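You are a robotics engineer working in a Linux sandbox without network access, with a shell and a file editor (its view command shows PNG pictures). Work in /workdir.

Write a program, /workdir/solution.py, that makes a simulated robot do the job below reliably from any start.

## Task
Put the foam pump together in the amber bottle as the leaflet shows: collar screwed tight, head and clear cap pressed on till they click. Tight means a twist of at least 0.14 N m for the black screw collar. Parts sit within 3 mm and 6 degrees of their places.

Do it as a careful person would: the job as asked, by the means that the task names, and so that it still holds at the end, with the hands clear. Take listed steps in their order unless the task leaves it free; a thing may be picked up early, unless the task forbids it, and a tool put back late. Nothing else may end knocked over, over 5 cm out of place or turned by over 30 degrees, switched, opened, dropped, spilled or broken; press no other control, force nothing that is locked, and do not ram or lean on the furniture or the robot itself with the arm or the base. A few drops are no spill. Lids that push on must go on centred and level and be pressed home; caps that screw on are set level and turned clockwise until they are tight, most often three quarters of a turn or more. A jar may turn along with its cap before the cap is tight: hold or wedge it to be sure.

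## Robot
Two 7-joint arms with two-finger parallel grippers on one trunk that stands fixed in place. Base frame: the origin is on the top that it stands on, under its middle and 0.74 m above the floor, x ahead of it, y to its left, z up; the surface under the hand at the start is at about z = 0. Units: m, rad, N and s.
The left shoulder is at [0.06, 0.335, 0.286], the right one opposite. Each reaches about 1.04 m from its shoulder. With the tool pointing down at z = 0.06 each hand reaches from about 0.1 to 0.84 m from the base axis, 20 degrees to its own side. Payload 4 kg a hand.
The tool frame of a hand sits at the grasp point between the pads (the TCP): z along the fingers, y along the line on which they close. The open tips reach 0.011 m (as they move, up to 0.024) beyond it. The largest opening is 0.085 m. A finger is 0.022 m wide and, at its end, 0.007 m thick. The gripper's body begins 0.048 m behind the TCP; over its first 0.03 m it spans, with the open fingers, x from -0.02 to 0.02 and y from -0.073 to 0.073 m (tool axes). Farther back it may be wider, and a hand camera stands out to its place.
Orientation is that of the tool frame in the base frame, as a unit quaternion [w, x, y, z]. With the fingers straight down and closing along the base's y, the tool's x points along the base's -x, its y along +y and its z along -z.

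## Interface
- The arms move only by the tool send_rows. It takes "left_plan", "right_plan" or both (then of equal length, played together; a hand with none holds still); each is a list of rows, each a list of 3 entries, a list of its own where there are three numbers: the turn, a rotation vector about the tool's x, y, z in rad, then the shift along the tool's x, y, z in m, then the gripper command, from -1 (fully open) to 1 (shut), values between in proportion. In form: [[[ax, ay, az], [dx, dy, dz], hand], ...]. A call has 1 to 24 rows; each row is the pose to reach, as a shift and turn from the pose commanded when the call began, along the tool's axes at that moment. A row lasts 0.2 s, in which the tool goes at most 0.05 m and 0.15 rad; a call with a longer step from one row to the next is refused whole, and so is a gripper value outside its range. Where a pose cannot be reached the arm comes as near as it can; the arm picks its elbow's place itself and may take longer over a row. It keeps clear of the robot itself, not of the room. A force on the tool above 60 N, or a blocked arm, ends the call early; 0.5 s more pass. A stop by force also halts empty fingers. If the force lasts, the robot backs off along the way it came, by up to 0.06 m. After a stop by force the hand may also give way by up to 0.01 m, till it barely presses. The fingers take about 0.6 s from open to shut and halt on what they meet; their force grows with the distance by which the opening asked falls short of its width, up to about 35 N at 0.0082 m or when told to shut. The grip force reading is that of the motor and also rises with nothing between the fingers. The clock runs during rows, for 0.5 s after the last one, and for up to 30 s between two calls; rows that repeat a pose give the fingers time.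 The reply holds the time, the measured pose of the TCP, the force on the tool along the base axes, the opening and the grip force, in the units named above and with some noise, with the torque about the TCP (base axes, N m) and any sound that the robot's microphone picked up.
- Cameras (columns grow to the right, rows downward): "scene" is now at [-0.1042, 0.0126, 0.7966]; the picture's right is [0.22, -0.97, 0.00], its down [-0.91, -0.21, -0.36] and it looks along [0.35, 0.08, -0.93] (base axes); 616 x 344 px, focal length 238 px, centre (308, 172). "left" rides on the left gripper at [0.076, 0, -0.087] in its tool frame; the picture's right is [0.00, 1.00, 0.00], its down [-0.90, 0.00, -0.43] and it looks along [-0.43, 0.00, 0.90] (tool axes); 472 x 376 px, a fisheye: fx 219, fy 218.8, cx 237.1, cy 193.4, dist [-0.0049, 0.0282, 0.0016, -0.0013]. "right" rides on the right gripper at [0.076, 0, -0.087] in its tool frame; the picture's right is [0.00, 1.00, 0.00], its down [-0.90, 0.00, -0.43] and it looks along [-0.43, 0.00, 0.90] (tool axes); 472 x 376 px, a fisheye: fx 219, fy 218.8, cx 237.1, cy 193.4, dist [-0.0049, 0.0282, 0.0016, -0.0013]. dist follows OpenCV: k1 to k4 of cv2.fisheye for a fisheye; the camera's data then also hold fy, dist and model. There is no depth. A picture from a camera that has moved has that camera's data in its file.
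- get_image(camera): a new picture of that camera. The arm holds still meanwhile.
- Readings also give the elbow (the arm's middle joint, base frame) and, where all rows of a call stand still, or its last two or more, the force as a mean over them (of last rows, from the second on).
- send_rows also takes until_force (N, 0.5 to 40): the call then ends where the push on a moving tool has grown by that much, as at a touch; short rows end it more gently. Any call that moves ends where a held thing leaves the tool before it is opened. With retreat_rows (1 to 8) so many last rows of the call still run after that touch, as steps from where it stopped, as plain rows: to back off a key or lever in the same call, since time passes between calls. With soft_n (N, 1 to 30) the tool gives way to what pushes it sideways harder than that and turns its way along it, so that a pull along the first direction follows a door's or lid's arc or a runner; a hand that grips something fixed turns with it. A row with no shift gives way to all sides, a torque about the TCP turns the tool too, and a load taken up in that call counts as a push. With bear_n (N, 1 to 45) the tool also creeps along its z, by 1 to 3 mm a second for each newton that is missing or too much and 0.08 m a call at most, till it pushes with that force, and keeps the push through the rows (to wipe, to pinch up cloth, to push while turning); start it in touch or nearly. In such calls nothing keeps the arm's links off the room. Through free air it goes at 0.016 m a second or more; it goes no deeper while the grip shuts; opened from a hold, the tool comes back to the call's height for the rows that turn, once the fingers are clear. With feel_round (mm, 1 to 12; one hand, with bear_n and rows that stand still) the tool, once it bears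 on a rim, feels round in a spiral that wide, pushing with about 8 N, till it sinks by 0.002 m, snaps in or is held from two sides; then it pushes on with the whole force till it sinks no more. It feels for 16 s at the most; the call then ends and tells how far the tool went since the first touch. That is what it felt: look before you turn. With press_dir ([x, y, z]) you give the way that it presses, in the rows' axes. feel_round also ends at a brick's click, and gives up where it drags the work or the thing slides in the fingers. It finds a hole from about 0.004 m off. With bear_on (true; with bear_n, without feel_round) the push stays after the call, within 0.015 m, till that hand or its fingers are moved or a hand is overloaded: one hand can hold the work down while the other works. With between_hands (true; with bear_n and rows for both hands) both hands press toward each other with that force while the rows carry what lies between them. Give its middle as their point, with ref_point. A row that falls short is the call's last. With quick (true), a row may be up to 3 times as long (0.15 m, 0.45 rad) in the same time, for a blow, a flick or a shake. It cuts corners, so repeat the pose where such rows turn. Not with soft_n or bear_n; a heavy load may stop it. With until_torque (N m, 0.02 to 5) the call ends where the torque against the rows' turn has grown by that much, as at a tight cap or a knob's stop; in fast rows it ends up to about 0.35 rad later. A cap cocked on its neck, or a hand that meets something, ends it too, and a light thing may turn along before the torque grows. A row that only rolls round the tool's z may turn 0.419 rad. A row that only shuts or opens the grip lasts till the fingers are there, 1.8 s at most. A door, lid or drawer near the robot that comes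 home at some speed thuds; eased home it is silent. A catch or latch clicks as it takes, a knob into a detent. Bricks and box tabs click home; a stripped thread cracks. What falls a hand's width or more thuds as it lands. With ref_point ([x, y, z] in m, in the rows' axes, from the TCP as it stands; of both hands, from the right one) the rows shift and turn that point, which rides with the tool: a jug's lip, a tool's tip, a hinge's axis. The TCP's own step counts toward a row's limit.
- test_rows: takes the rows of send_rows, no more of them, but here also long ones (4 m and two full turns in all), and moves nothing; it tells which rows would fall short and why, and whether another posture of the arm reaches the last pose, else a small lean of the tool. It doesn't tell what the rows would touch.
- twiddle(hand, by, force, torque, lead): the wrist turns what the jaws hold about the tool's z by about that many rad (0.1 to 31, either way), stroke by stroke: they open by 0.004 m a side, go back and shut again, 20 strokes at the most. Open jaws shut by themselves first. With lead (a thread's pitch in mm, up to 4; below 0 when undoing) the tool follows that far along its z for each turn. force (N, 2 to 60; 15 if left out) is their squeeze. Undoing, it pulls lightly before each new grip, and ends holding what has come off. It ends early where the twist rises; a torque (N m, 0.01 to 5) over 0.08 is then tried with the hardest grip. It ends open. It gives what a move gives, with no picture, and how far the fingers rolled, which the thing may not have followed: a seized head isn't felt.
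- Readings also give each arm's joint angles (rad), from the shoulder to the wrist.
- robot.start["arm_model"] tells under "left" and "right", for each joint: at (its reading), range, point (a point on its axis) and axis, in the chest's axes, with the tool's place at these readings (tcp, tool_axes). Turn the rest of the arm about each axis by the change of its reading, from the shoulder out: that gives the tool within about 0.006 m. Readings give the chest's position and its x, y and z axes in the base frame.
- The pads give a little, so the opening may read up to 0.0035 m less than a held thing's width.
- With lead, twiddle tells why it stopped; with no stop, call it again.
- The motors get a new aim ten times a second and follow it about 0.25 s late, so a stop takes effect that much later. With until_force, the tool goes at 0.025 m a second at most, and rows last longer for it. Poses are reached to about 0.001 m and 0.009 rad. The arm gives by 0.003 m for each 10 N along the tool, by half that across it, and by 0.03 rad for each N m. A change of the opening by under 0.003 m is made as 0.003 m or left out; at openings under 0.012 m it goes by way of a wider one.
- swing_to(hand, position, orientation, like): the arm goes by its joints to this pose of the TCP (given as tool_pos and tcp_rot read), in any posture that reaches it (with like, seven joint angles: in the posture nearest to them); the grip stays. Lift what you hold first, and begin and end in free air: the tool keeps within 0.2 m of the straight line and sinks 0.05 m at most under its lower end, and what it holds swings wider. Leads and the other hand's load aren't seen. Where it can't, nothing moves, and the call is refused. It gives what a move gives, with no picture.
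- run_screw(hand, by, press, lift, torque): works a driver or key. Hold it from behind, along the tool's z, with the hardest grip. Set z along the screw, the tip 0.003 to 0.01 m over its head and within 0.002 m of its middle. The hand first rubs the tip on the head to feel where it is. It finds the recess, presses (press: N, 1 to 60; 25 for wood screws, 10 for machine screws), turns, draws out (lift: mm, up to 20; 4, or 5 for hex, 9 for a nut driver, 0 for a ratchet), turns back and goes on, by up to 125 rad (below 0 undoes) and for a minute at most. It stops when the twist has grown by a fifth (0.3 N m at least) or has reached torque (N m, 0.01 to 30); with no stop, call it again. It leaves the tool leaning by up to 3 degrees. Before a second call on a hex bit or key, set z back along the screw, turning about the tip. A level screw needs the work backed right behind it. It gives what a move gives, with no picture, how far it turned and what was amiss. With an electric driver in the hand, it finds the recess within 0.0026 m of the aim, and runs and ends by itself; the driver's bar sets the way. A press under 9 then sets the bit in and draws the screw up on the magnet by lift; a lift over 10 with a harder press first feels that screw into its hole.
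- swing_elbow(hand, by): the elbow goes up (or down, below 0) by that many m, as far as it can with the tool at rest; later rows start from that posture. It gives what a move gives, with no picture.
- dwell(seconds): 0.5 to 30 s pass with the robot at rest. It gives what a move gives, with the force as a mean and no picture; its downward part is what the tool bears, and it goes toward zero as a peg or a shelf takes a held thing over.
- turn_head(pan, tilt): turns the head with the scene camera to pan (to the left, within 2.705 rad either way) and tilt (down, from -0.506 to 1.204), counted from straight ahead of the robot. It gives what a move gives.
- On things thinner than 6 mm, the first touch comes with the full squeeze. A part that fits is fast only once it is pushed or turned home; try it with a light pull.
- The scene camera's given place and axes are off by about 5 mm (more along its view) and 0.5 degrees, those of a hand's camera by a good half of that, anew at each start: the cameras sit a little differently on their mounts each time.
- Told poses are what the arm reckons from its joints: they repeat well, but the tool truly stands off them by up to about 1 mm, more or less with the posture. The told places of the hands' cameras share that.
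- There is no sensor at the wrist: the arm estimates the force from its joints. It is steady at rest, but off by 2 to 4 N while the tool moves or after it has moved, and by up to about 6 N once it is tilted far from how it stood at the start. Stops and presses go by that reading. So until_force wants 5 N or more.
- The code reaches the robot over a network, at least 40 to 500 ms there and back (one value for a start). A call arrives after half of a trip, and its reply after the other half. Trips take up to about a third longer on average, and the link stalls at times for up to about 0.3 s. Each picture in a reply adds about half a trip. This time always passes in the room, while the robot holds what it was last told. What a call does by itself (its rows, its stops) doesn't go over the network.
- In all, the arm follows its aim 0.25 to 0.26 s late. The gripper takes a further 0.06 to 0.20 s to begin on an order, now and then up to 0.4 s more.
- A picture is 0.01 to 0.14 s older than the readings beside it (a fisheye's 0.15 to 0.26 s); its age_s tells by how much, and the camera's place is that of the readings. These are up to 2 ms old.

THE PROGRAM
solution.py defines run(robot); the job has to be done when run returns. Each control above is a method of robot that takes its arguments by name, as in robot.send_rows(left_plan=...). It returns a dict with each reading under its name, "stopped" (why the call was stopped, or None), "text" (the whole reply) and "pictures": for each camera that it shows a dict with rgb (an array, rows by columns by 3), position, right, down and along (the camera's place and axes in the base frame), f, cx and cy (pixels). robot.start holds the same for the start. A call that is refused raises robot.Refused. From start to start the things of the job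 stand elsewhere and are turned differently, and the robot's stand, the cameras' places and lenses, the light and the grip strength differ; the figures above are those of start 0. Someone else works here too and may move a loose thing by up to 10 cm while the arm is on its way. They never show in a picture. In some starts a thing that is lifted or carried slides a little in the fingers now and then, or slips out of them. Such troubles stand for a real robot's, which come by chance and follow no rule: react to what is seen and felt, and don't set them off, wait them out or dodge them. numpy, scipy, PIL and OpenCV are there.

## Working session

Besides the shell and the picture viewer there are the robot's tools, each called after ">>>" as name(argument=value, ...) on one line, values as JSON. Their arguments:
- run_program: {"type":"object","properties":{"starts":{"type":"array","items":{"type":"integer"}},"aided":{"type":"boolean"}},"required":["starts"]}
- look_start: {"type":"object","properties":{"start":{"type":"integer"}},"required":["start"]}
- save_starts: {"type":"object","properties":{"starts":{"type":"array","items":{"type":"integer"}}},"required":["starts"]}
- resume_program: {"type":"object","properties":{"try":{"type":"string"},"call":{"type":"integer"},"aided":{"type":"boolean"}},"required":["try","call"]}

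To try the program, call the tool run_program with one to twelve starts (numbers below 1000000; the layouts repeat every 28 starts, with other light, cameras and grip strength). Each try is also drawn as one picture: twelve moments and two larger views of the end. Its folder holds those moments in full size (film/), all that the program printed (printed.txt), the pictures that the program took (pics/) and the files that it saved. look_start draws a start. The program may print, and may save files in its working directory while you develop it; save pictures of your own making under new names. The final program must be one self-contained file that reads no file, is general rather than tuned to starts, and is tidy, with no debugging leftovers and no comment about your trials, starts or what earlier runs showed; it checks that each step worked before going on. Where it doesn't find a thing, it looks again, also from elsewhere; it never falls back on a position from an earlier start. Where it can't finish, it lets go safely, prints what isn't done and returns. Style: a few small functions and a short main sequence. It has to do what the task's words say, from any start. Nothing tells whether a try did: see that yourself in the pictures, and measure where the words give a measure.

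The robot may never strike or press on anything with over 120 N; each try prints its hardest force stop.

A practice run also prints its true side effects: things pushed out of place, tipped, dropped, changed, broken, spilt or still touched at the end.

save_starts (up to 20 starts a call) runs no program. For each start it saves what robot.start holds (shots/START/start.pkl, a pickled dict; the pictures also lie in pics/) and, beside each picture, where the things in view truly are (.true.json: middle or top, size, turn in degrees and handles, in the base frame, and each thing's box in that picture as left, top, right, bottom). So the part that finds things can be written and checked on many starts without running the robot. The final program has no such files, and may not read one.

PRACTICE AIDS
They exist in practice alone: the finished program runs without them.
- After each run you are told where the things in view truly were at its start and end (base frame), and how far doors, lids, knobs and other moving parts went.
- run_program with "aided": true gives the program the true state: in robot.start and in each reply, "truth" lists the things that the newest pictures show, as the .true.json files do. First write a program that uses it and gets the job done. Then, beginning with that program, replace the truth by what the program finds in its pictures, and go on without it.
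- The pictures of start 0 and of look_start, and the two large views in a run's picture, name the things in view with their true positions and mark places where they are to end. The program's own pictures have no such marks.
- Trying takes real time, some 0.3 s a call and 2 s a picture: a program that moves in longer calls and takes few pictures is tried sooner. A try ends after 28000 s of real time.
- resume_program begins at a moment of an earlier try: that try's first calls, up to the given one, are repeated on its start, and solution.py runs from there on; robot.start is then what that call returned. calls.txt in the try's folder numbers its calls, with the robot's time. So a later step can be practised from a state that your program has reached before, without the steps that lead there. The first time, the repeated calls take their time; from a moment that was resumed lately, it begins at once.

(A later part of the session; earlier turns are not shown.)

```bash
cd /workdir; cat src/g_watch.py src/c_parts.py
```

```text
# ---------------------------------------------------------------- keeping track of the things

CONVINCING = {TOP: 0.3, LEAFLET: 0.3, BOARD: 0.08, BOTTLE: 0.07, HEAD: 0.06}
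SURE = {BOTTLE: 60, SEAL: 100, BARREL: 80, SPRING: 44, PISTON: 60, COLLAR: 120, GAUZE: 14, HEAD: 60, CAP: 50}      # scores from close by
HOME = 0.003          # a part that shows no higher over its seat is home
PADS_IN_CAMERA = np.array([0, 0.034, 0.104])
SEATED = {SEAL: 0.28, BARREL: 0.21, SPRING: 0.25, PISTON: 0.23, COLLAR: 0.13, GAUZE: 0.15, HEAD: 0.15, CAP: 0.12}


def convincing(thing, find):
    return find.quality > CONVINCING.get(thing, 0.1)


def calibrate(arm, picture):
    """Find how the hand's camera sits on its mount from where it sees the open fingers."""
    view = View(picture, np.zeros((0, 4))).within(arm.tool)
    pads = fit([Match(PADS, view, [])], np.eye(4), [0.003, 0.003, 0.003, 0, 0, 0.004], blurs=(BLURS[0], *BLURS))
    arm.camera_error = inv(view.frame) @ inv(pads.place) @ view.frame


def picture_of(bench, camera):
    return bench.robot.get_image(camera=camera)["pictures"][camera]


def view_of(bench, picture, arm=None, loaded=True):
    return View(picture, np.vstack([own.balls(loaded) for own in bench.arms]), arm)


def glance(bench, arm):
    return view_of(bench, picture_of(bench, arm.side), arm)


def look(bench, point, span, count, views=(), leans=(0, 0.6), arms=()):
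    """Views of a point from several sides, added to those at hand; an arm that holds something does the looking itself."""
    views = list(views)

    def alike(way):
        return 5 * sum(max(0, 0.55 - norm(unit(view.eye - point) - way)) for view in views)
    arms = arms or [arm for arm in bench.arms if arm.part] or bench.arms
    for _ in range(count):
        plan = bench.plan_look(point, span, leans, arms, alike) or not views and bench.plan_look(point, span + 0.08, leans, arms, alike)
        if plan:
            with suppress(Trouble):
                bench.send(*plan[1:])
                views.append(glance(bench, plan[1]))
    require(views, "no hand can get a sight of the place")
    return views


def matches_of(bench, thing, views, place, screens=[]):
    """The thing as it would show among the others, at about this place or in the open."""
    others, shape = MAST[:3] + ARM_BASES + bench.things(thing) + screens, assembly(bench) if thing is BOTTLE else thing
    return [Match(shape, view, others, nearby(others, middle_of(thing, place), 0.04 * (thing is not BOARD))) for view in views]


def assembly(bench):
    """The bottle with what shows of the parts in it, as one thing."""
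    frames = [(pose(height * Z), part) for part, height in bench.fitted.items() if part is not SPRING]
    return replace(BOTTLE, solids=BOTTLE.solids + [solid for frame, part in frames for solid in moved(frame, part.solids)],
                   holes=[hole for frame, part in frames[-1:] for hole in moved(frame, part.holes)])


def ground_of(bench):
    return moved(bench.table[0], TOP.solids) + (moved(bench.places[BOARD], BOARD.solids) if BOARD in bench.places else [])


def scan_room(bench):
    """Find the table, the leaflet, the board and roughly the bottle with the head's camera, and with more views where it takes them."""
    views = [view_of(bench, bench.robot.start["pictures"][arm.side], arm) for arm in bench.arms]
    places, others = {}, MAST[:3] + ARM_BASES
    for pans, tilt in (((-0.9, 0.9, 0), 1.2), ((-1.6, -0.45, 0.45), 1.0), ((-1.2, 1.3, 0), 0.8)):
        for pan in pans:
            bench.robot.turn_head(pan=pan, tilt=tilt)
            views.insert(0, view_of(bench, picture_of(bench, "scene")))
        for thing in (thing for thing in (TOP, LEAFLET, BOARD, BOTTLE) if thing not in places):
            matches = [Match(thing, view, others) for view in (views if thing is LEAFLET else views[:-2])]
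            ground = moved(places[TOP], TOP.solids) if TOP in places else TABLE
            find = search(matches, 0.2 * X, 0.8, ground, count=2 if thing is TOP else 5, blurs=BLURS[:2])
            if convincing(thing, find):
                places[thing] = find.place
                others = others + moved(find.place, {TOP: [], LEAFLET: EASEL}.get(thing, thing.solids))
        if len(places) == 4:
            bench.furnish(places.pop(TOP))
            bench.places = places
            return
    raise Trouble("the table, the leaflet, the board and the bottle are not all in sight")


def refit(bench, thing, views, shift=0.003):
    """Refit the board or the leaflet, either way round, and seek it anew if it is not where it was; what stands on it goes with it."""
    last = bench.places[thing]
    matches = matches_of(bench, thing, views, last)
    find = fit(matches, last, freedom(thing, shift, 3 * shift), blurs=(BLURS[0], *BLURS))
    if shift > 0.005 or not convincing(thing, find) and find.length > 300:
        start = find if convincing(thing, find) else search(matches, last[:3, 3], 0.15, TABLE)
        find = best_finds([fit(matches, start.place @ turn(Z, yaw), freedom(thing, 0.004, 0.01)) for yaw in (0, np.pi)], 1)[0]
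    if convincing(thing, find) and find.length > 300:
        for other, place in bench.places.items():
            if other is thing or distance(bench.whereabouts(other), moved(last, thing.solids)) < MM:
                bench.places[other] = find.place @ inv(last) @ place


def spot(bench, thing, views, centre, radius):
    """Seek the bottle or a part in these views, on its station and on the ground within a circle; give the find if it convinces."""
    ground, station = ground_of(bench), bench.station(thing) if thing in PARTS else pose(Z)
    matches = matches_of(bench, thing, views, station)
    find = search(matches, centre, radius, ground, count=3)
    find.place = rested(thing, find.place, ground)
    whole = sum(Match(match.thing, match.view, []).outline(find.place, 0)[1].sum() for match in matches)
    find.length = max(find.length, 0.6 * whole)      # a find that is mostly hidden proves little
    home = fit(matches, station, freedom(BOARD, 0.7 * MM, 0), blurs=BLURS[1:], rounds=3)
    find = home if home.score > 0.85 * find.score else find
    return find if convincing(thing, find) else None


def straighten(bench, views):
    """Turn each hand's camera about the pads, which leave that open, till all views agree on the board."""
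    matches, used = matches_of(bench, BOARD, views, bench.places[BOARD]), [view.arm for view in views]
    spread = np.hstack([freedom(BOARD, 0.002, 0.01)] + [np.array([0, 0, 0, 0.01, 0.01, 0.004]) * (arm in used) for arm in bench.arms])
    for blur, share in zip((*BLURS, 0.0), (1, 0.5, 0.2, 0.1)):
        board = bench.places[BOARD]
        outlines = [match.outline(board, blur) for match in matches]

        def unpack(changes):
            turns = {arm: nudge(changes[..., k:k + 6], PADS_IN_CAMERA) for arm, k in zip(bench.arms, (6, 12))}
            return nudge(changes[..., :6], board[:3, 3]) @ board, turns

        def rate(changes):
            places, turns = unpack(changes)
            return sum(match.rate(outline, view.frame @ inv(view.frame @ turns[view.arm]) @ places, blur)
                       for view, match, outline in zip(views, matches, outlines))
        bench.places[BOARD], turns = unpack(climb(rate, share * spread, rounds=10))
        for arm in bench.arms:
            arm.camera_error = arm.camera_error @ turns[arm]
        for view in views:
            view.frame = view.frame @ turns[view.arm]


def survey(bench):
    """Find the board, the bottle and the parts from above, keeping clear of where they may stand."""
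    board, known, tube, views = bench.places[BOARD], bench.room, MM * np.r_[STATIONS[BARREL][:2], 0], []
    bench.room = known + [block(board, [0.6, 0.4, 0.14])] + moved(board, [rod(side * tube, side * tube + 0.135 * Z, 0.022) for side in (1, -1)])
    for arm, x in itertools.product(bench.arms, (0.15, 0.05, -0.05, -0.15)):
        with suppress(Trouble):
            views = look(bench, (board @ [x, 0, 0.03, 1])[:3], 0.27, 1, views, arms=[arm])
    bench.room = known
    require(views, "neither hand can get a sight of the board")
    refit(bench, BOARD, views, 0.008)
    straighten(bench, views)
    refit(bench, LEAFLET, views, 0.008)
    for thing in (BOTTLE, SEAL, GAUZE, COLLAR, PISTON, BARREL, HEAD, CAP, SPRING):
        find = spot(bench, thing, views, board[:3, 3], 0.35)
        if find:
            bench.places[thing] = find.place


def hints(bench, thing):
    """Circles in which to seek a thing: where it was last seen, then wherever on the table it seems to show from farther off."""
    centre = bench.whereabouts(thing)
    yield centre, 0.13
    grid = carry(bench.table[0], np.array(list(itertools.product((-0.27, 0, 0.27), np.linspace(-0.48, 0.48, 5), [0]))))
    for point in grid[np.argsort(norm(grid - centre, axis=1))]:
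        with suppress(Trouble):
            find = spot(bench, thing, look(bench, point, 0.3, 2), point, 0.21)
            if find:
                yield middle_of(thing, find.place) * [1, 1, 0], 0.04


def locate(bench, thing):
    """Find the bottle or a part from close by; from straight above, the spring can't be told from its socket."""
    height, leans = (0.09 if thing is BOTTLE else 0.03) * Z, (0.45, 0.75) if thing is SPRING else (0, 0.6)
    for centre, radius in hints(bench, thing):
        views = []
        with suppress(Trouble):
            for _ in range(2):
                views = look(bench, centre + height, 0.2, 2, views, leans)
                refit(bench, BOARD, views)
                refit(bench, LEAFLET, views + [view_of(bench, picture_of(bench, "scene"))])
                find = spot(bench, thing, views, centre, radius)
                require(find, "it is not there")
                centre = middle_of(thing, find.place) * [1, 1, 0]
                half_hidden = thing is SPRING and norm((centre - bench.station(SPRING)[:3, 3])[:2]) < 0.004
                if find.score > SURE[thing] / (1 + half_hidden):
                    reversed_cap = thing is CAP and find.place[:3, 2] @ bench.places.get(CAP, find.place)[:3, 2] < -0.5      # its ends look alike
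                    bench.places[thing] = find.place @ upended(CAP) if reversed_cap else find.place
                    return
    raise Trouble(f"the {thing.name} is nowhere to be seen")


def confirm(bench, thing, views, screens=[]):
    """Correct the place of a thing along the ground from fresh views, as far as they show it; it must not have gone."""
    place, doubt = bench.places[thing], 0.0004 if thing is SPRING else 0.002      # the spring's outline is too vague to go by
    find = triangulate(matches_of(bench, thing, views, place, screens), place, [doubt, doubt, 0.001 if views[1:] else 0.0004])
    if find.length > 60:
        require(convincing(thing, find), f"the {thing.name} is no longer where it was")
        line_up(views, find)
        level = (place - find.place)[2, 3]
        line_up(views, replace(find, misses=[-level * Z] * len(views)))
        bench.places[thing] = lifted(find.place, level)


def watchers(bench, arm):
    """The arms that see a part held over the bottle: the one that holds it, and the other if it can easily get to look from the side."""
    helper, point = bench.other(arm), bench.over_bottle(top_of(bench.stack()) + 0.02)
    swept = np.vstack(carry(pose(np.outer([0, 0.5, 1], -bench.hover_height(arm.part) * Z)), arm.balls())) * [1, 1, 1, 1.4]
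    for _ in range(3):
        plan = bench.plan_look(point, 0.24, (0.9, 1.4), [helper], lambda way: 2 - 2 * abs(way @ arm.tool[:3, 1]), swept)
        way = plan and bench.way(helper, plan[2], [0.025], 15)
        with suppress(Trouble):
            if way and all(map(helper.swing, way)):
                return [helper, arm]
    return [arm]


def check_hold(bench, arm, views):
    """Correct how the part sits between the fingers, and line the views up on it."""
    close = fingers(arm.width) + moved(inv(arm.tool) @ bench.places[BOTTLE], bench.stack())
    matches = [Match(arm.part, view.within(arm.tool), [], close) for view in views]
    doubt = [MM, 0.3 * MM + abs(arm.width - arm.grasp.band.width) / 2, MM]
    find = triangulate(matches, inv(arm.grasp.tool), doubt)
    starts = nudge(np.outer([0, 0, 0, -0.3, 0.3, -0.6, 0.6], np.r_[0 * Y, Y]), tip_reach(arm.width) * Z) @ find.place
    slid = best_finds([fit(matches, start, [0.004, 0, 0.004, 0, 0.12, 0], blurs=(BLURS[1], *BLURS[1:])) for start in starts], 1)[0]
    slid = triangulate(matches, slid.place, doubt)
    if slid.score > 1.1 * find.score + 24:
        find = slid
    if convincing(arm.part, find):
        arm.grasp.tool = inv(find.place)
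        line_up(views, find)
    for view in views:
        view.within(inv(arm.tool))


def spot_fitted(bench, part, views):
    """The best find of a part at the top of the stack, seated or cocked."""
    guess = lifted(bench.places[BOTTLE], bench.fitted[part])
    below = moved(bench.places[BOTTLE], bench.stack()[:-len(part.solids)])
    matches = [Match(part, view, MAST[:3] + ARM_BASES + bench.things(BOTTLE), below) for view in views]
    starts = [guess @ turn(Z, yaw) for yaw in around(8 if part is HEAD else 1)]
    finds = [fit(matches, start, [MM, MM, 0.002, 0.02, 0.02, 0.3 * (part is HEAD)], blurs=BLURS[1:]) for start in starts]
    if best_finds(finds, 1)[0].quality < 0.15:
        finds += [fit(matches, lifted(guess, rise), [0.003, 0.003, 0.004, 0.15, 0.15, 0.1], blurs=(BLURS[1], *BLURS[1:])) for rise in np.arange(0, 0.03, 0.004)]
    return best_finds(finds, 1)[0]


def spring_shows(bench, views):
    """Whether the spring's end is seen from above in the barrel, whose empty bore is far darker than its rim."""
    def brightness(view, radius, height):
        ring = carry(bench.places[BOTTLE], radius * heading(around(24)) + height * Z)
        return sample(view.hues, view.pixels(ring)[None])[..., 2].mean()
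    return np.mean([brightness(view, 0.0035, 0.118) - brightness(view, 0.013, 0.128) for view in views]) > -1.25


def inspect(bench, part):
    """How far above its seat a part sits in the bottle, seen from two sides and in doubt from two more; infinite if it does not."""
    views, leans = [], (0.05, 0.25) if part is SPRING else (0.4, 0.9)
    bench.fitted.setdefault(part, part.seat + part.proud)
    bench.places.pop(part, None)
    for _ in range(2):
        views = look(bench, bench.over_bottle(part.seat + part.height - 0.02), 0.18, 2, views, leans)
        confirm(bench, BOTTLE, views)
        find = spot_fitted(bench, part, views)
        top = (inv(bench.places[BOTTLE]) @ find.place @ [0, 0, part.height, 1])[:3] - (part.seat + part.height) * Z
        there = find.quality > SEATED[part] and top[2] > -0.005
        sits = norm(top[:2]) < 0.004 + part.sinks / 8 and top[2] < part.proud + part.catch + part.sinks + 0.004 and find.place[2, 2] > 0.98
        if part is SPRING and spring_shows(bench, views):
            return 0
        if part is not SPRING and there and sits:
            if part is HEAD:
                bench.spout = find.place[:3, 0] * [1, 1, 0]
            if part.sinks:
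                bench.fitted[part] = part.seat + top[2] * (top[2] > HOME)
            return top[2]
    del bench.fitted[part]
    bench.clues[part] = bench.over_bottle(0)
    if there:
        bench.places[part] = find.place
    return np.inf

# ---------------------------------------------------------------- the things of the job

@dataclass(eq=False)
class Band:
    """A stretch of an axis in a part that may be gripped, the width there and by how much less the fingers are closed."""
    low: float
    high: float
    width: float
    squeeze: float
    frame: np.ndarray         # has that axis as its z
    azimuths: list            # round it, if not all will do


@dataclass(eq=False)
class Thing:
    """Shape and handling data; a thing's frame is at its foot, with z up as it sits in the bottle."""
    name: str
    colour: str
    solids: list
    holes: list = ()          # mouths of its bores, which show as edges
    bands: list = ()
    seat: float = 0.0         # height of its foot when it rests in its place
    proud: float = 0.0        # how far above its seat it stands before it is screwed or pressed home
    catch: float = 0.0        # how far above that it rests until it gets a firm push
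    drop: float = 0.0         # how far above its seat it may be let go
    sinks: float = 0.0        # from how far above its seat it goes down better when let go than in the fingers
    stuck: float = 0.008      # from how far above its seat lifting it would take along what it is stuck on
    rest: float = 90.0        # tilt of its axis in degrees when it lies on its side

    def __post_init__(self):
        sizes = [np.where(np.isinf(half), half[0], half) for _, half in self.solids]
        self.height, self.size = top_of(self.solids), np.max(sizes)
        self.middle = np.average([frame[:3, 3] for frame, _ in self.solids], 0, np.prod(sizes, 1))
        self.skin = np.vstack([carry(frame, skin_of(half)) for frame, half in self.solids])


def skin_of(half):
    """Points all over a rod's side, or a block's corners."""
    if np.isfinite(half[1]):
        return np.array(list(itertools.product((-1, 1), repeat=3))) * half
    return np.vstack([heading(around(16)) * half[0] + z * Z for z in np.linspace(-half[2], half[2], 2 + int(half[2] / 0.005))])


def top_of(solids):
    return max(frame[2, 3] + half[2] for frame, half in solids if frame[2, 2] > 0.5)


def band(low, high, width, squeeze=3, frame=np.eye(4), azimuths=()):
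    return Band(MM * low, MM * high, MM * width, MM * squeeze, frame, np.radians(azimuths))


def mouths(*rows, at=(0, 0)):
    return lathed(*[(height - 0.01, height + 0.01, width) for height, width in rows], at=at)


SPOUT = block(pose([0.0095, 0, 0.0243]), [0.018, 0.01, 0.008])
OVER_SPOUT = band(19, 29, 30.5, 9, pose(0.0033 * X), [side + turned for side in (90, -90) for turned in range(-30, 31, 10)])
END_TO_END = band(-8, 8, 30, 4, pose(0.015 * Z) @ turn(X, np.pi / 2), [0, 180])
WALL = band(7, 10, 10, 1.7, azimuths=range(0, 360, 30))      # the finger inside the ring wedges in a harder or a skewed grip
BOTTLE = Thing("amber bottle", "amber", lathed((0, 85, 55.5), (96.5, 113, 40)))
SEAL = Thing("neck seal", "red", lathed((0, 6, 34), (6, 9, 40)), mouths((9, 28.5)), [WALL], 0.107, drop=0.002)
BARREL = Thing("pump barrel", "white", lathed((0, 54, 5.5), (54, 80.5, 16), (80.5, 118, 28), (106, 109.3, 39)), mouths((118, 23)),
               [band(106, 109.5, 39, 5), band(109.5, 118, 28.5), band(88, 106, 28)], 0.010, drop=0.012, sinks=0.025, rest=81)
SPRING = Thing("pump spring", "glitter", lathed((0, 52, 10)), [], [band(20, 52, 10)], 0.066, drop=0.022)
PISTON = Thing("teal piston", "teal", lathed((0, 13, 22), (13, 52, 12.8)), mouths((52, 10.5)), [band(14, 52, 13.5), band(2, 13, 22)], 0.108,
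               stuck=0.016, rest=96)
COLLAR = Thing("black screw collar", "black", lathed((0, 27.5, 47.3), (27.5, 32, 43), (32, 37, 22)), mouths((37, 14.3)),
               [band(4, 27, 46.7, 7)], 0.101, proud=0.0065, stuck=0.0195)
GAUZE = Thing("yellow gauze insert", "yellow", lathed((0, 20, 9)), mouths((0, 6.2), (20, 6.2)), [band(0, 20, 9)], 0.150, drop=0.003)
HEAD = Thing("white pump head", "white", lathed((0, 14, 20.7), (14, 30, 24)) + [SPOUT], mouths((0, 15)),
             [band(14, 30, 24), band(0, 14, 20.5), OVER_SPOUT, END_TO_END], 0.146, proud=0.005, catch=0.004)
CAP = Thing("clear dust cap", "clear", lathed((0, 53, 47)), [], [band(20, 53, 46.3, 4.5)], 0.1295, proud=0.001)
SHOULDER = lathed((85, 96.5, 50))
BOTTLE_HOLDS = [pose(height * Z) @ turn(Y, tilt) @ TOOL_DOWN @ turn(Z, roll) @ pose(-back * Z)      # between the table and a hand at the collar
                for height, tilt, roll in ((0.044, 1.33, 0), (0.035, 1.25, 0), (0.037, 1.0, np.pi)) for back in (0.004, 0.008)]
PARTS = [SEAL, BARREL, SPRING, PISTON, COLLAR, GAUZE, HEAD, CAP]

STATIONS = {SEAL: (-105, -40, 21), SPRING: (-35, -40, 9), GAUZE: (35, -40, 21), HEAD: (105, -40, 9),
            PISTON: (-105, 40, 9), COLLAR: (-35, 40, 9), CAP: (35, 40, 9), BARREL: (105, 40, 13)}
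PEGS = {SEAL: [(9, 21, 32), (21, 26.5, 25)], SPRING: [(9, 27, 22)], GAUZE: [(9, 27, 19.5)], HEAD: [(9, 18, 11.5)],
        PISTON: [(9, 17, 8)], COLLAR: [(9, 17, 25)], CAP: [(9, 16, 35.5)], BARREL: [(9, 93, 32)]}
BOARD = Thing("pump drying board", "wood", [block(pose([0, 0, 0.0045]), [0.28, 0.15, 0.009])]
              + [solid for part, peg in PEGS.items() for solid in lathed(*peg, at=STATIONS[part][:2])])
LEAFLET = Thing("leaflet", "paper", [block(pose([0, -0.095, 0]) @ turn(X, -0.51) @ pose([0, 0.001, 0.152]), [0.421, 0.002, 0.304])])
EASEL = [(frame, half + 0.015) for frame, half in      # the leaflet on its prop, with room to spare
         LEAFLET.solids + [block(pose([0, 0.03, 0.06]), [0.42, 0.13, 0.12]), block(pose([0, 0.04, 0.1]), [0.42, 0.075, 0.2])]]
TOP = Thing("table", "table", [block(pose([0, 0, -0.02]), [0.8, 1.22, 0.04])])
PADS = Thing("open finger pads", "mixed", [block(pose([0, side * y, -0.008]), [0.0217, thick, 0.037])
                                           for side in (-1, 1) for y, thick in ((0.04325, 0.0015), (0.0465, 0.005))])

# Ranges of red over green, blue over green and brightness, as logarithms and counted from the table's.
COLOURS = {"table": [(-0.02, 0.02), (-0.03, 0.03), (-0.6, 0.4)], "wood": [(0.13, 0.21), (-0.35, -0.17), (-0.6, 0.35)],
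           "paper": [(0.06, 0.13), (-0.1, -0.03), (0.05, 0.7)], "white": [(0.055, 0.1), (-0.08, -0.02), (-0.3, 0.7)],
           "amber": [(0.27, 0.6), (-0.6, -0.05), (-1.2, -0.2)], "red": [(0.5, 1.2), (-0.5, -0.1), (-0.8, 0.4)],
           "teal": [(-1.0, -0.15), (-0.2, 0.1), (-1.3, 0.2)], "black": [(-0.05, 0.2), (-0.2, 0.1), (-3, -0.7)],
           "yellow": [(0.12, 0.45), (-1.5, -0.42), (-1.0, 0.6)], "clear": [(-0.07, -0.025), (0.045, 0.12), (-0.6, 0.5)]}


def lowest(part, axes):
    """Height of a part's lowest point over its frame's origin when it is turned like that."""
    ups = [(axes @ frame[:3, 2:], half) for frame, half in part.solids]
    return np.min([up[..., 2, 1] - np.abs(up[..., 2, 0]) * half[2] - np.sqrt(np.abs(1 - up[..., 2, 0] ** 2)) * half[0] for up, half in ups], 0)


def upended(part):
    return pose(part.height * Z) @ turn(X, np.pi)


def lying(part):
    """A part's pose when it rests on its side at the origin with its top toward x."""
    frame = turn(Y, np.radians(part.rest))
    return pose(-frame[:3, 2] * part.height / 2 * [1, 1, 0] - lowest(part, (frame @ turn(Z, np.pi / 2))[:3, :3]) * Z) @ frame
```

```bash
cd /workdir; cat src/a_geom.py src/b_arm.py
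```

```text
"""Put the foam pump together in the amber bottle.

Every part is found in the pictures by fitting its shape, taken with a grasp that both its present
place and the bottle allow, felt into its seat and checked there before the next one is fetched.
"""
import itertools
from contextlib import ExitStack, suppress
from dataclasses import dataclass, replace

import cv2
import numpy as np
from scipy.spatial.distance import cdist
from scipy.spatial.transform import Rotation

MM = 0.001
X, Y, Z = np.eye(3)
TOOL_DOWN = np.diag([-1.0, 1, -1, 1])
inv, norm = np.linalg.inv, np.linalg.norm
random = np.random.default_rng(0)


class Trouble(Exception):
    """A step did not go as planned."""


def require(condition, complaint):
    if not condition:
        raise Trouble(complaint)


# ---------------------------------------------------------------- poses and solids

def unit(v):
    return v / norm(v, axis=-1, keepdims=True)


def around(count):
    return np.arange(count) * 2 * np.pi / count


def heading(angle):
    return np.stack([np.cos(angle), np.sin(angle), 0 * angle], -1)


def pose(position=(0, 0, 0), axes=np.eye(3)):
    out = np.zeros(np.broadcast_shapes(np.shape(position)[:-1], np.shape(axes)[:-2]) + (4, 4))
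    out[..., :3, :3], out[..., :3, 3], out[..., 3, 3] = axes, position, 1
    return out


def spin(axis, angle):
    cross, angle = np.cross(np.eye(3), axis), np.asarray(angle, float)[..., None, None]
    return np.eye(3) + np.sin(angle) * cross + (1 - np.cos(angle)) * (cross @ cross)


def turn(axis, angle):
    return pose(axes=spin(axis, angle))


def nudge(change, pivot=np.zeros(3)):
    """Rigid moves from shifts and turns about a point."""
    return pose(pivot + change[..., :3], Rotation.from_rotvec(change[..., 3:]).as_matrix()) @ pose(-pivot)


def change_between(frame, other):
    """The shift and the turn that lead from one frame to another, along the first one's axes."""
    move = inv(frame) @ other
    return np.r_[move[:3, 3], Rotation.from_matrix(move[:3, :3]).as_rotvec()]


def lifted(frame, height):
    return pose(np.multiply.outer(height, Z)) @ frame


def carry(frame, points):
    """Points, or balls (x, y, z, radius), taken out of a frame or of a stack of frames."""
    xyz = points[:, :3] @ np.swapaxes(frame[..., :3, :3], -1, -2) + frame[..., None, :3, 3]
    return np.concatenate([xyz, np.broadcast_to(points[:, 3:], xyz.shape[:-1] + (points.shape[1] - 3,))], -1)


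def rod(start, end, radius):
    along = np.subtract(end, start, dtype=float)
    side = unit(np.cross(along, X if abs(along[0]) < 0.9 * norm(along) else Y))
    axes = np.column_stack([np.cross(side, unit(along)), side, unit(along)])
    return pose(start + along / 2, axes), np.array([radius, np.inf, norm(along) / 2])


def block(frame, size):
    return frame, np.array(size) / 2


def lathed(*sections, at=(0, 0)):
    """Rods on one upright axis from (bottom, top, diameter) in millimetres."""
    return [rod(MM * np.r_[at, low], MM * np.r_[at, high], MM * width / 2) for low, high, width in sections]


def moved(frame, solids):
    return [(frame @ own, half) for own, half in solids]


def distance(points, solids):
    """Signed distance from each point to the nearest of the solids."""
    flat, best = np.ascontiguousarray(points.reshape(-1, 3).T), np.ones(points.shape[:-1]).ravel()
    for frame, half in solids:
        x, y, z = np.abs(frame[:3, :3].T @ flat - (frame[:3, 3] @ frame[:3, :3])[:, None])
        x, y, z = (np.sqrt(x * x + y * y) - half[0], -1.0, z - half[2]) if np.isinf(half[1]) else (x - half[0], y - half[1], z - half[2])
        outside = np.sqrt(np.maximum(x, 0) ** 2 + np.maximum(y, 0) ** 2 + np.maximum(z, 0) ** 2)
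        best = np.minimum(best, np.where(outside > 0, outside, np.maximum(np.maximum(x, y), z)))
    return best.reshape(points.shape[:-1])


def first_hit(origin, rays, solids):
    """How far each ray runs before it meets one of the solids."""
    best = np.full(len(rays), 9.0)
    for frame, half in solids:
        start, way = (origin - frame[:3, 3]) @ frame[:3, :3], rays @ frame[:3, :3] + 1e-9
        middle, spread = -start / way, np.abs(half / way)
        if np.isinf(half[1]):
            across = (way[:, :2] ** 2).sum(1, keepdims=True)
            middle[:, :2] = -way[:, :2] @ start[:2, None] / across
            square = middle[:, :1] ** 2 - (start[:2] @ start[:2] - half[0] ** 2) / across
            spread[:, :2] = np.sign(square) * np.sqrt(np.abs(square))
        near, far = (middle - spread).max(1), (middle + spread).min(1)
        best = np.where((near < far) & (near > 0), np.minimum(best, near), best)
    return best


def gap(balls, solids):
    return (distance(balls[..., :3], solids) - balls[..., 3]).min(-1)


def apart(balls, others):
    a, b = balls[..., :3], others[..., :3]
    square = (a * a).sum(-1)[..., None] + (b * b).sum(-1)[..., None, :] - 2 * a @ np.swapaxes(b, -1, -2)
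    return (np.sqrt(np.abs(square)) - balls[..., 3:] - others[..., None, :, 3]).min((-1, -2))


def nearby(solids, point, reach):
    return [solid for solid in solids if distance(point, [solid]) < reach]


def balls_of(solids):
    """A chain of balls along each rod, wide enough to cover it."""
    chains = [carry(frame, np.array([[0, 0, z, half[0]] for z in np.linspace(-half[2], half[2], 2 + int(half[2] / 0.01))]))
              for frame, half in solids]
    return np.vstack(chains + [np.zeros((0, 4))])


# ---------------------------------------------------------------- the robot

OPEN = 0.085
TOUCH = 6.0
CAMERA_PLACE = np.array([0.076, 0, -0.087])
JOINT_WEIGHTS = np.array([1, 1.3, 1, 1, 0.7, 0.8, 0.3])
LEVERS = np.array([1, 1, 1, 0.2, 0.2, 0.2])      # weigh a turn against a shift
TABLE = [block(pose([0, 0, -0.5]), [4, 4, 1])]
MAST = [rod([0, 0, 0], [0, 0, 0.09], 0.052), block(pose([-0.018, 0, 0.095]), [0.182, 0.056, 0.022]),
        rod([-0.02, 0, 0.1], [-0.16, 0, 0.75], 0.028), rod([-0.125, 0, 0.74], [-0.125, 0, 0.9], 0.075),
        block(pose([-0.6, 0, 0.5]), [1, 0.02, 1])]      # no arm reaches round behind it
ARM_BASES = [rod([0.06, y, 0], [0.06, y, 0.24], 0.06) for y in (-0.335, 0.335)]      # with the room the robot leaves round them


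def tip_reach(width):
    """How far the finger tips stand beyond the tool point at this opening."""
    return np.sqrt(0.057 ** 2 - (width / 2 - 0.005) ** 2) - 0.0325


def hand_balls(width):
    tip, face, share = tip_reach(width), width / 2, width / OPEN
    root, knuckle = np.array([face + 0.021, tip - 0.052]), np.array([0.051 + 0.012 * share, -0.068 - 0.02 * share])
    side = [(x, face + 0.007, tip - z, 0.007) for x in (-0.005, 0.005) for z in (0.012, 0.022, 0.032)]
    side += [(x, face + 0.0035, tip - 0.004, 0.004) for x in (-0.008, 0.008)]
    side += [(x, face + 0.012, tip - 0.045, 0.012) for x in (-0.006, 0.006)]
    side += [(x, *(root + s * (knuckle - root)), 0.013) for x in (-0.007, 0.007) for s in (0, 0.5, 1)]
    side += [(x, face / 2 + 0.013, -0.042 - 0.012 * share, 0.011) for x in (-0.008, 0.008)]
    side += [(0, 0.02, -0.069, 0.021), (0, 0.012, -0.098, 0.032), (0.058, 0.026, -0.158, 0.027)]
    body = [(0, 0, -z, 0.041) for z in (0.12, 0.16, 0.2)] + [(0.082, 0, -0.103, 0.022), (-0.042, 0, -0.107, 0.025)]
    return np.vstack([side, np.multiply(side, [1, -1, 1, 1]), body])


def fingers(width):
    """The finger ends as blocks."""
    return [block(pose([0, side * (width + thick) / 2, tip_reach(width) - back - 0.0185]), [0.022, thick, 0.037])
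            for side in (-1, 1) for thick, back in ((0.007, 0), (0.014, 0.006))]


def hand_points(width):
    """The hand's balls together with the sharp borders of its pads."""
    tip, face = tip_reach(width), width / 2
    pad = [(x, face + y, tip, 0) for x in np.linspace(-0.011, 0.011, 5) for y in (0, 0.007)]
    pad += [(x, face, tip - z, 0) for x in (-0.011, 0.011) for z in np.linspace(0.004, 0.028, 7)]
    return np.vstack([hand_balls(width), pad, np.multiply(pad, [1, -1, 1, 1])])


class Chain:
    """Kinematics of one arm, for many postures at once."""

    def __init__(self, start, side):
        model = start["arm_model"][side]
        frame, self.points, self.axes = pose(start["chest position"]), [], []
        for point, axis, angle in zip(np.array(model["point"]), unit(np.array(model["axis"])), model["at"]):
            self.points.append(carry(frame, point[None])[0])
            self.axes.append(frame[:3, :3] @ axis)
            frame = frame @ pose(point) @ turn(axis, -angle) @ pose(-point)
        self.tool = frame @ pose(model["tcp"], Rotation.from_matrix(np.transpose(model["tool_axes"])).as_matrix())
        self.low, self.high = np.transpose(model["range"])

    def forward(self, q):
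        """Tool poses, joint places and joint axes."""
        axes, origin, joints, pivots = np.eye(3)[None], np.zeros((len(q), 3)), [], []
        for point, axis, angle in zip(self.points, self.axes, q.T):
            joints.append(axes @ point + origin)
            axes = axes @ spin(axis, angle)
            pivots.append(axes @ axis)
            origin = joints[-1] - axes @ point
        return pose(origin, axes) @ self.tool, np.stack(joints, 1), np.stack(pivots, 1)

    def follow(self, q, target):
        """Bring each posture to the tool pose; also tell which of them get there."""
        for _ in range(5):
            tool, joints, pivots = self.forward(q)
            twist = Rotation.from_matrix(target[:3, :3] @ np.swapaxes(tool[:, :3, :3], 1, 2)).as_rotvec()
            miss = np.hstack([target[:3, 3] - tool[:, :3, 3], 0.3 * twist])
            if np.abs(miss).max() < 1e-4:
                break
            rates = np.concatenate([np.cross(pivots, tool[:, None, :3, 3] - joints), 0.3 * pivots], 2)
            step = rates @ np.linalg.solve(np.swapaxes(rates, 1, 2) @ rates + 1e-5 * np.eye(6), miss[..., None])
            q = q + np.clip(step[..., 0], -0.4, 0.4)
        return q, norm(miss, axis=1) < 5e-4

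    def slack(self, q):
        return np.minimum(q - self.low, self.high - q).min(-1)

    def within(self, q):
        return np.clip(q, self.low + 0.2, self.high - 0.2)

    def postures(self, target):
        """Postures that put the tool at the pose, with the elbow swung out in steps."""
        shoulder = self.points[1]
        upper, fore, hand = np.diff([shoulder[2], self.points[3][2], self.points[5][2], self.tool[2, 3]])
        wrist = target[:3, 3] - hand * target[:3, 2] - shoulder
        cosine = (wrist @ wrist - upper ** 2 - fore ** 2) / (2 * upper * fore)
        if not -0.86 < cosine < 0.99:
            return np.zeros((0, 7))
        bend, line = np.arccos(cosine), unit(wrist)
        lean = np.arctan2(fore * np.sin(bend), upper + fore * cosine)
        hinge = spin(line, np.linspace(-1.35, 1.35, 19)) @ unit(np.cross(Z, line))
        along = np.cos(lean) * line + np.sin(lean) * np.cross(line, hinge)
        first = np.stack([np.cross(hinge, along), hinge, along], 2)
        last = np.swapaxes(first @ spin(Y, bend), 1, 2) @ target[:3, :3] @ self.tool[:3, :3].T
        ends = [(e, e * [1, -1, 1] + [np.pi, 0, np.pi]) for e in map(euler_angles, (first, last))]
        q = np.vstack([np.column_stack([a, np.full(len(a), bend), b]) for a, b in itertools.product(*ends)])
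        q, there = self.follow(q * np.sign(np.sum(self.axes, 1)), target)
        q = (q + np.pi) % (2 * np.pi) - np.pi
        return q[there & (self.slack(q) > 0.12)]


def euler_angles(axes):
    """Turns about z, y and z that give these axes."""
    return np.column_stack([np.arctan2(axes[:, 1, 2], axes[:, 0, 2]), np.arccos(np.clip(axes[:, 2, 2], -1, 1)),
                            np.arctan2(axes[:, 2, 1], -axes[:, 2, 0])])


def link_balls(tool, joints):
    """Balls along the upper arm (the first ten, from the shoulder on), the forearm and the wrist."""
    links = [(joints[:, 1], joints[:, 3], np.linspace(0, 1, 10)), (joints[:, 3], joints[:, 5], np.linspace(0.14, 1, 7)),
             (joints[:, 5], tool[:, :3, 3], (0.12, 0.24))]
    centres = np.stack([a + s * (b - a) for a, b, steps in links for s in steps], 1)
    radii = MM * np.array([60, 52, 49, 48, 48, 48, 48, 50, 54, 60, 51, 47, 44, 43, 44, 48, 51, 47, 43])
    return np.dstack([centres, np.broadcast_to(radii, centres.shape[:2])])


def route(chain, start, goal, clearance, margin, rounds=60):
    """Postures to pass between two postures, from two random trees that grow until they meet."""
    ends = np.array([start, goal])
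    room = clearance(ends) - 0.002

    def free_share(a, b, count):
        q = np.linspace(a, b, count + 1)[1:].reshape(-1, 7)
        need = np.minimum(margin, (room + 0.03 * norm(q[:, None, :6] - ends[:, :6], axis=2)).min(1))
        return np.cumprod((clearance(q) >= need).reshape(count, -1), 0).mean(0)

    def joined(a, b):
        return all(free_share(a, b, 1 + int(np.abs(b - a).max() / step))[0] == 1 for step in (0.3, 0.04))

    trees, tried = [[[start]], [[goal]]], np.zeros((1, 1))
    for _ in range(rounds):
        tips = [np.array([path[-1] for path in tree]) for tree in trees]
        tried = np.pad(tried, [(0, len(own) - size) for own, size in zip(tips, tried.shape)])
        spans = cdist(*(own * JOINT_WEIGHTS for own in tips)) + tried
        for i, j in zip(*np.unravel_index(np.argsort(spans, None)[:6], spans.shape)):
            tried[i] += 0.1
            tried[:, j] += 0.1
            if joined(tips[0][i], tips[1][j]):
                path, short = trees[0][i] + trees[1][j][::-1], [0]
                while short[-1] < len(path) - 1:
                    short.append(next(k for k in range(len(path) - 1, 0, -1) if k == short[-1] + 1 or joined(path[short[-1]], path[k])))
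                return [path[k] for k in short[1:]]
        for tree, own, others in zip(trees, tips, tips[::-1]):
            aims = np.vstack([random.choice(own, 12), random.choice(others, 12)]) + 0.8 * random.standard_normal((24, 7))
            nearest = cdist(aims * JOINT_WEIGHTS, own * JOINT_WEIGHTS).argmin(1)
            steps = 0.7 * unit(chain.within(aims) - own[nearest])
            shares = free_share(own[nearest], chain.within(own[nearest] + steps), 10)
            tree += [tree[i] + [own[i] + share * (chain.within(own[i] + step) - own[i])]
                     for i, step, share in zip(nearest, steps, shares) if share > 0.25]
    return None


class Arm:
    """One arm: its readings, the pose it was last told and its basic moves."""

    def __init__(self, robot, side, clues):
        self.robot, self.side, self.chain, self.clues = robot, side, Chain(robot.start, side), clues
        self.part, self.grasp, self.opening, self.clicked = None, None, OPEN, False
        self.shunned = []      # postures to which no way was found
        self.read(robot.start)

    def read(self, reply, aim=None):
        self.q = np.array(reply[self.side + "_joint angles"])
        axes = Rotation.from_quat(np.roll(reply[self.side + "_tcp_rot"], -1)).as_matrix()
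        self.tool = pose(reply[self.side + "_tool_pos"], axes)
        self.width, self.force = reply[self.side + "_grip_width"], np.array(reply[self.side + "_contact_force"])
        self.aim = self.tool if aim is None else aim
        self.reply, self.clicked = reply, self.clicked or "snap" in str(reply.get("heard"))
        if self.part and not self.holding():
            self.clues[self.part], self.part = self.tool[:3, 3], None
            raise Trouble("it slipped out of the fingers")

    def holding(self):
        return self.reply[self.side + "_grasp_force"] > 1.5 and self.width > self.opening

    def balls(self, loaded=True):
        tool, joints, _ = self.chain.forward(self.q[None])
        return np.vstack([link_balls(tool, joints)[0], carry(self.tool, self.hand(loaded))])

    def balls_at(self, q, width):
        tool, joints, _ = self.chain.forward(q[None])
        return np.vstack([link_balls(tool, joints)[0], carry(tool[0], hand_balls(width))])

    def hand(self, loaded=True):
        load = moved(inv(self.grasp.tool), self.part.solids) if self.part and loaded else []
        return np.vstack([hand_balls(self.width), balls_of(load)])

    def clearance(self, q, solids, other, hand):
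        """Least distance in each posture to the things and to the robot itself; a sagging elbow counts as lack of room."""
        tool, joints, _ = self.chain.forward(q)
        links, hands = link_balls(tool, joints), carry(tool, hand)
        outer = np.concatenate([links[:, 10:], hands], 1)
        line = unit(joints[:, 5] - joints[:, 1])
        upright = (unit(np.cross(line, joints[:, 3] - joints[:, 1])) * unit(np.cross(line, Z))).sum(1)
        return np.min([gap(links[:, 2:], MAST) - 0.012, gap(outer, ARM_BASES), apart(outer[:, 5:], links[:, :4]) - 0.032,
                       apart(np.concatenate([links, hands], 1), other) - 0.017, gap(hands, solids + MAST),
                       gap(links[:, 2:4], solids) + 0.022, gap(links[:, 4:], solids), 0.3 * (upright - 0.15), 0.7 - tool[:, 2, 3]], 0)

    def swing(self, q, halvings=3):
        """Go by the joints, in halves where the tool would stray far from the straight line; tell whether that worked."""
        tools = self.chain.forward(np.linspace(self.q, q, 15))[0]
        line = tools[:, :3, 3]
        if norm(line - np.linspace(line[0], line[-1], 15), axis=1).max() < 0.1 and line[:, 2].min() > line[[0, -1], 2].min() - 0.03:
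            quaternion = np.roll(Rotation.from_matrix(tools[-1, :3, :3]).as_quat(), 1)
            with suppress(self.robot.Refused):
                reply = self.robot.swing_to(hand=self.side, position=line[-1].tolist(), orientation=quaternion.tolist(), like=q.tolist())
                self.read(reply, None if reply["stopped"] else tools[-1])
                require(not reply["stopped"], f"the {self.side} arm was stopped: {reply['stopped']}")
                return np.abs(self.q - q).max() < 0.15
        return halvings > 0 and self.swing((self.q + q) / 2, halvings - 1) and self.swing(q, halvings - 1)

    def move(self, target, step=0.02, touch=None, twist=None):
        """Go straight to a pose, or only until the push or the twist has grown by so much; tell whether it got there."""
        start, change = self.aim, change_between(self.aim, target)
        way = change * LEVERS
        count = int(np.clip(norm(way) / step + 1, 1, 24))
        grip = float(np.clip(1 - 2 * self.opening / OPEN, -1, 1))
        rows = [[row[3:].tolist(), row[:3].tolist(), grip] for row in np.linspace(0, change, count + 1)[1:]]
        stops = {name: limit for name, limit in (("until_force", touch), ("until_torque", twist)) if limit}
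        reply = self.robot.send_rows(**{self.side + "_plan": rows}, **stops)
        self.read(reply, target)
        if reply["stopped"]:
            self.aim = start @ nudge(np.clip(change_between(start, self.tool) * LEVERS @ way / (way @ way + 1e-12), 0, 1) * change)
        miss = change_between(self.aim, self.tool)
        if norm(miss[:3]) > 0.0035 + norm(self.force) / 1500 or norm(miss[3:]) > 0.08:
            self.aim = self.tool
        require("blocked" not in str(reply["stopped"]), f"the {self.side} arm was blocked")
        return self.aim is target

    def ease(self, target):
        """Go slowly to a pose unless something is in the way; a single stop may be only the force reading's drift."""
        return self.move(target, 0.004, TOUCH) or self.move(target, 0.004, TOUCH)

    def grip(self, opening):
        self.opening = float(np.clip(opening, 0, OPEN))
        self.move(self.aim)
```

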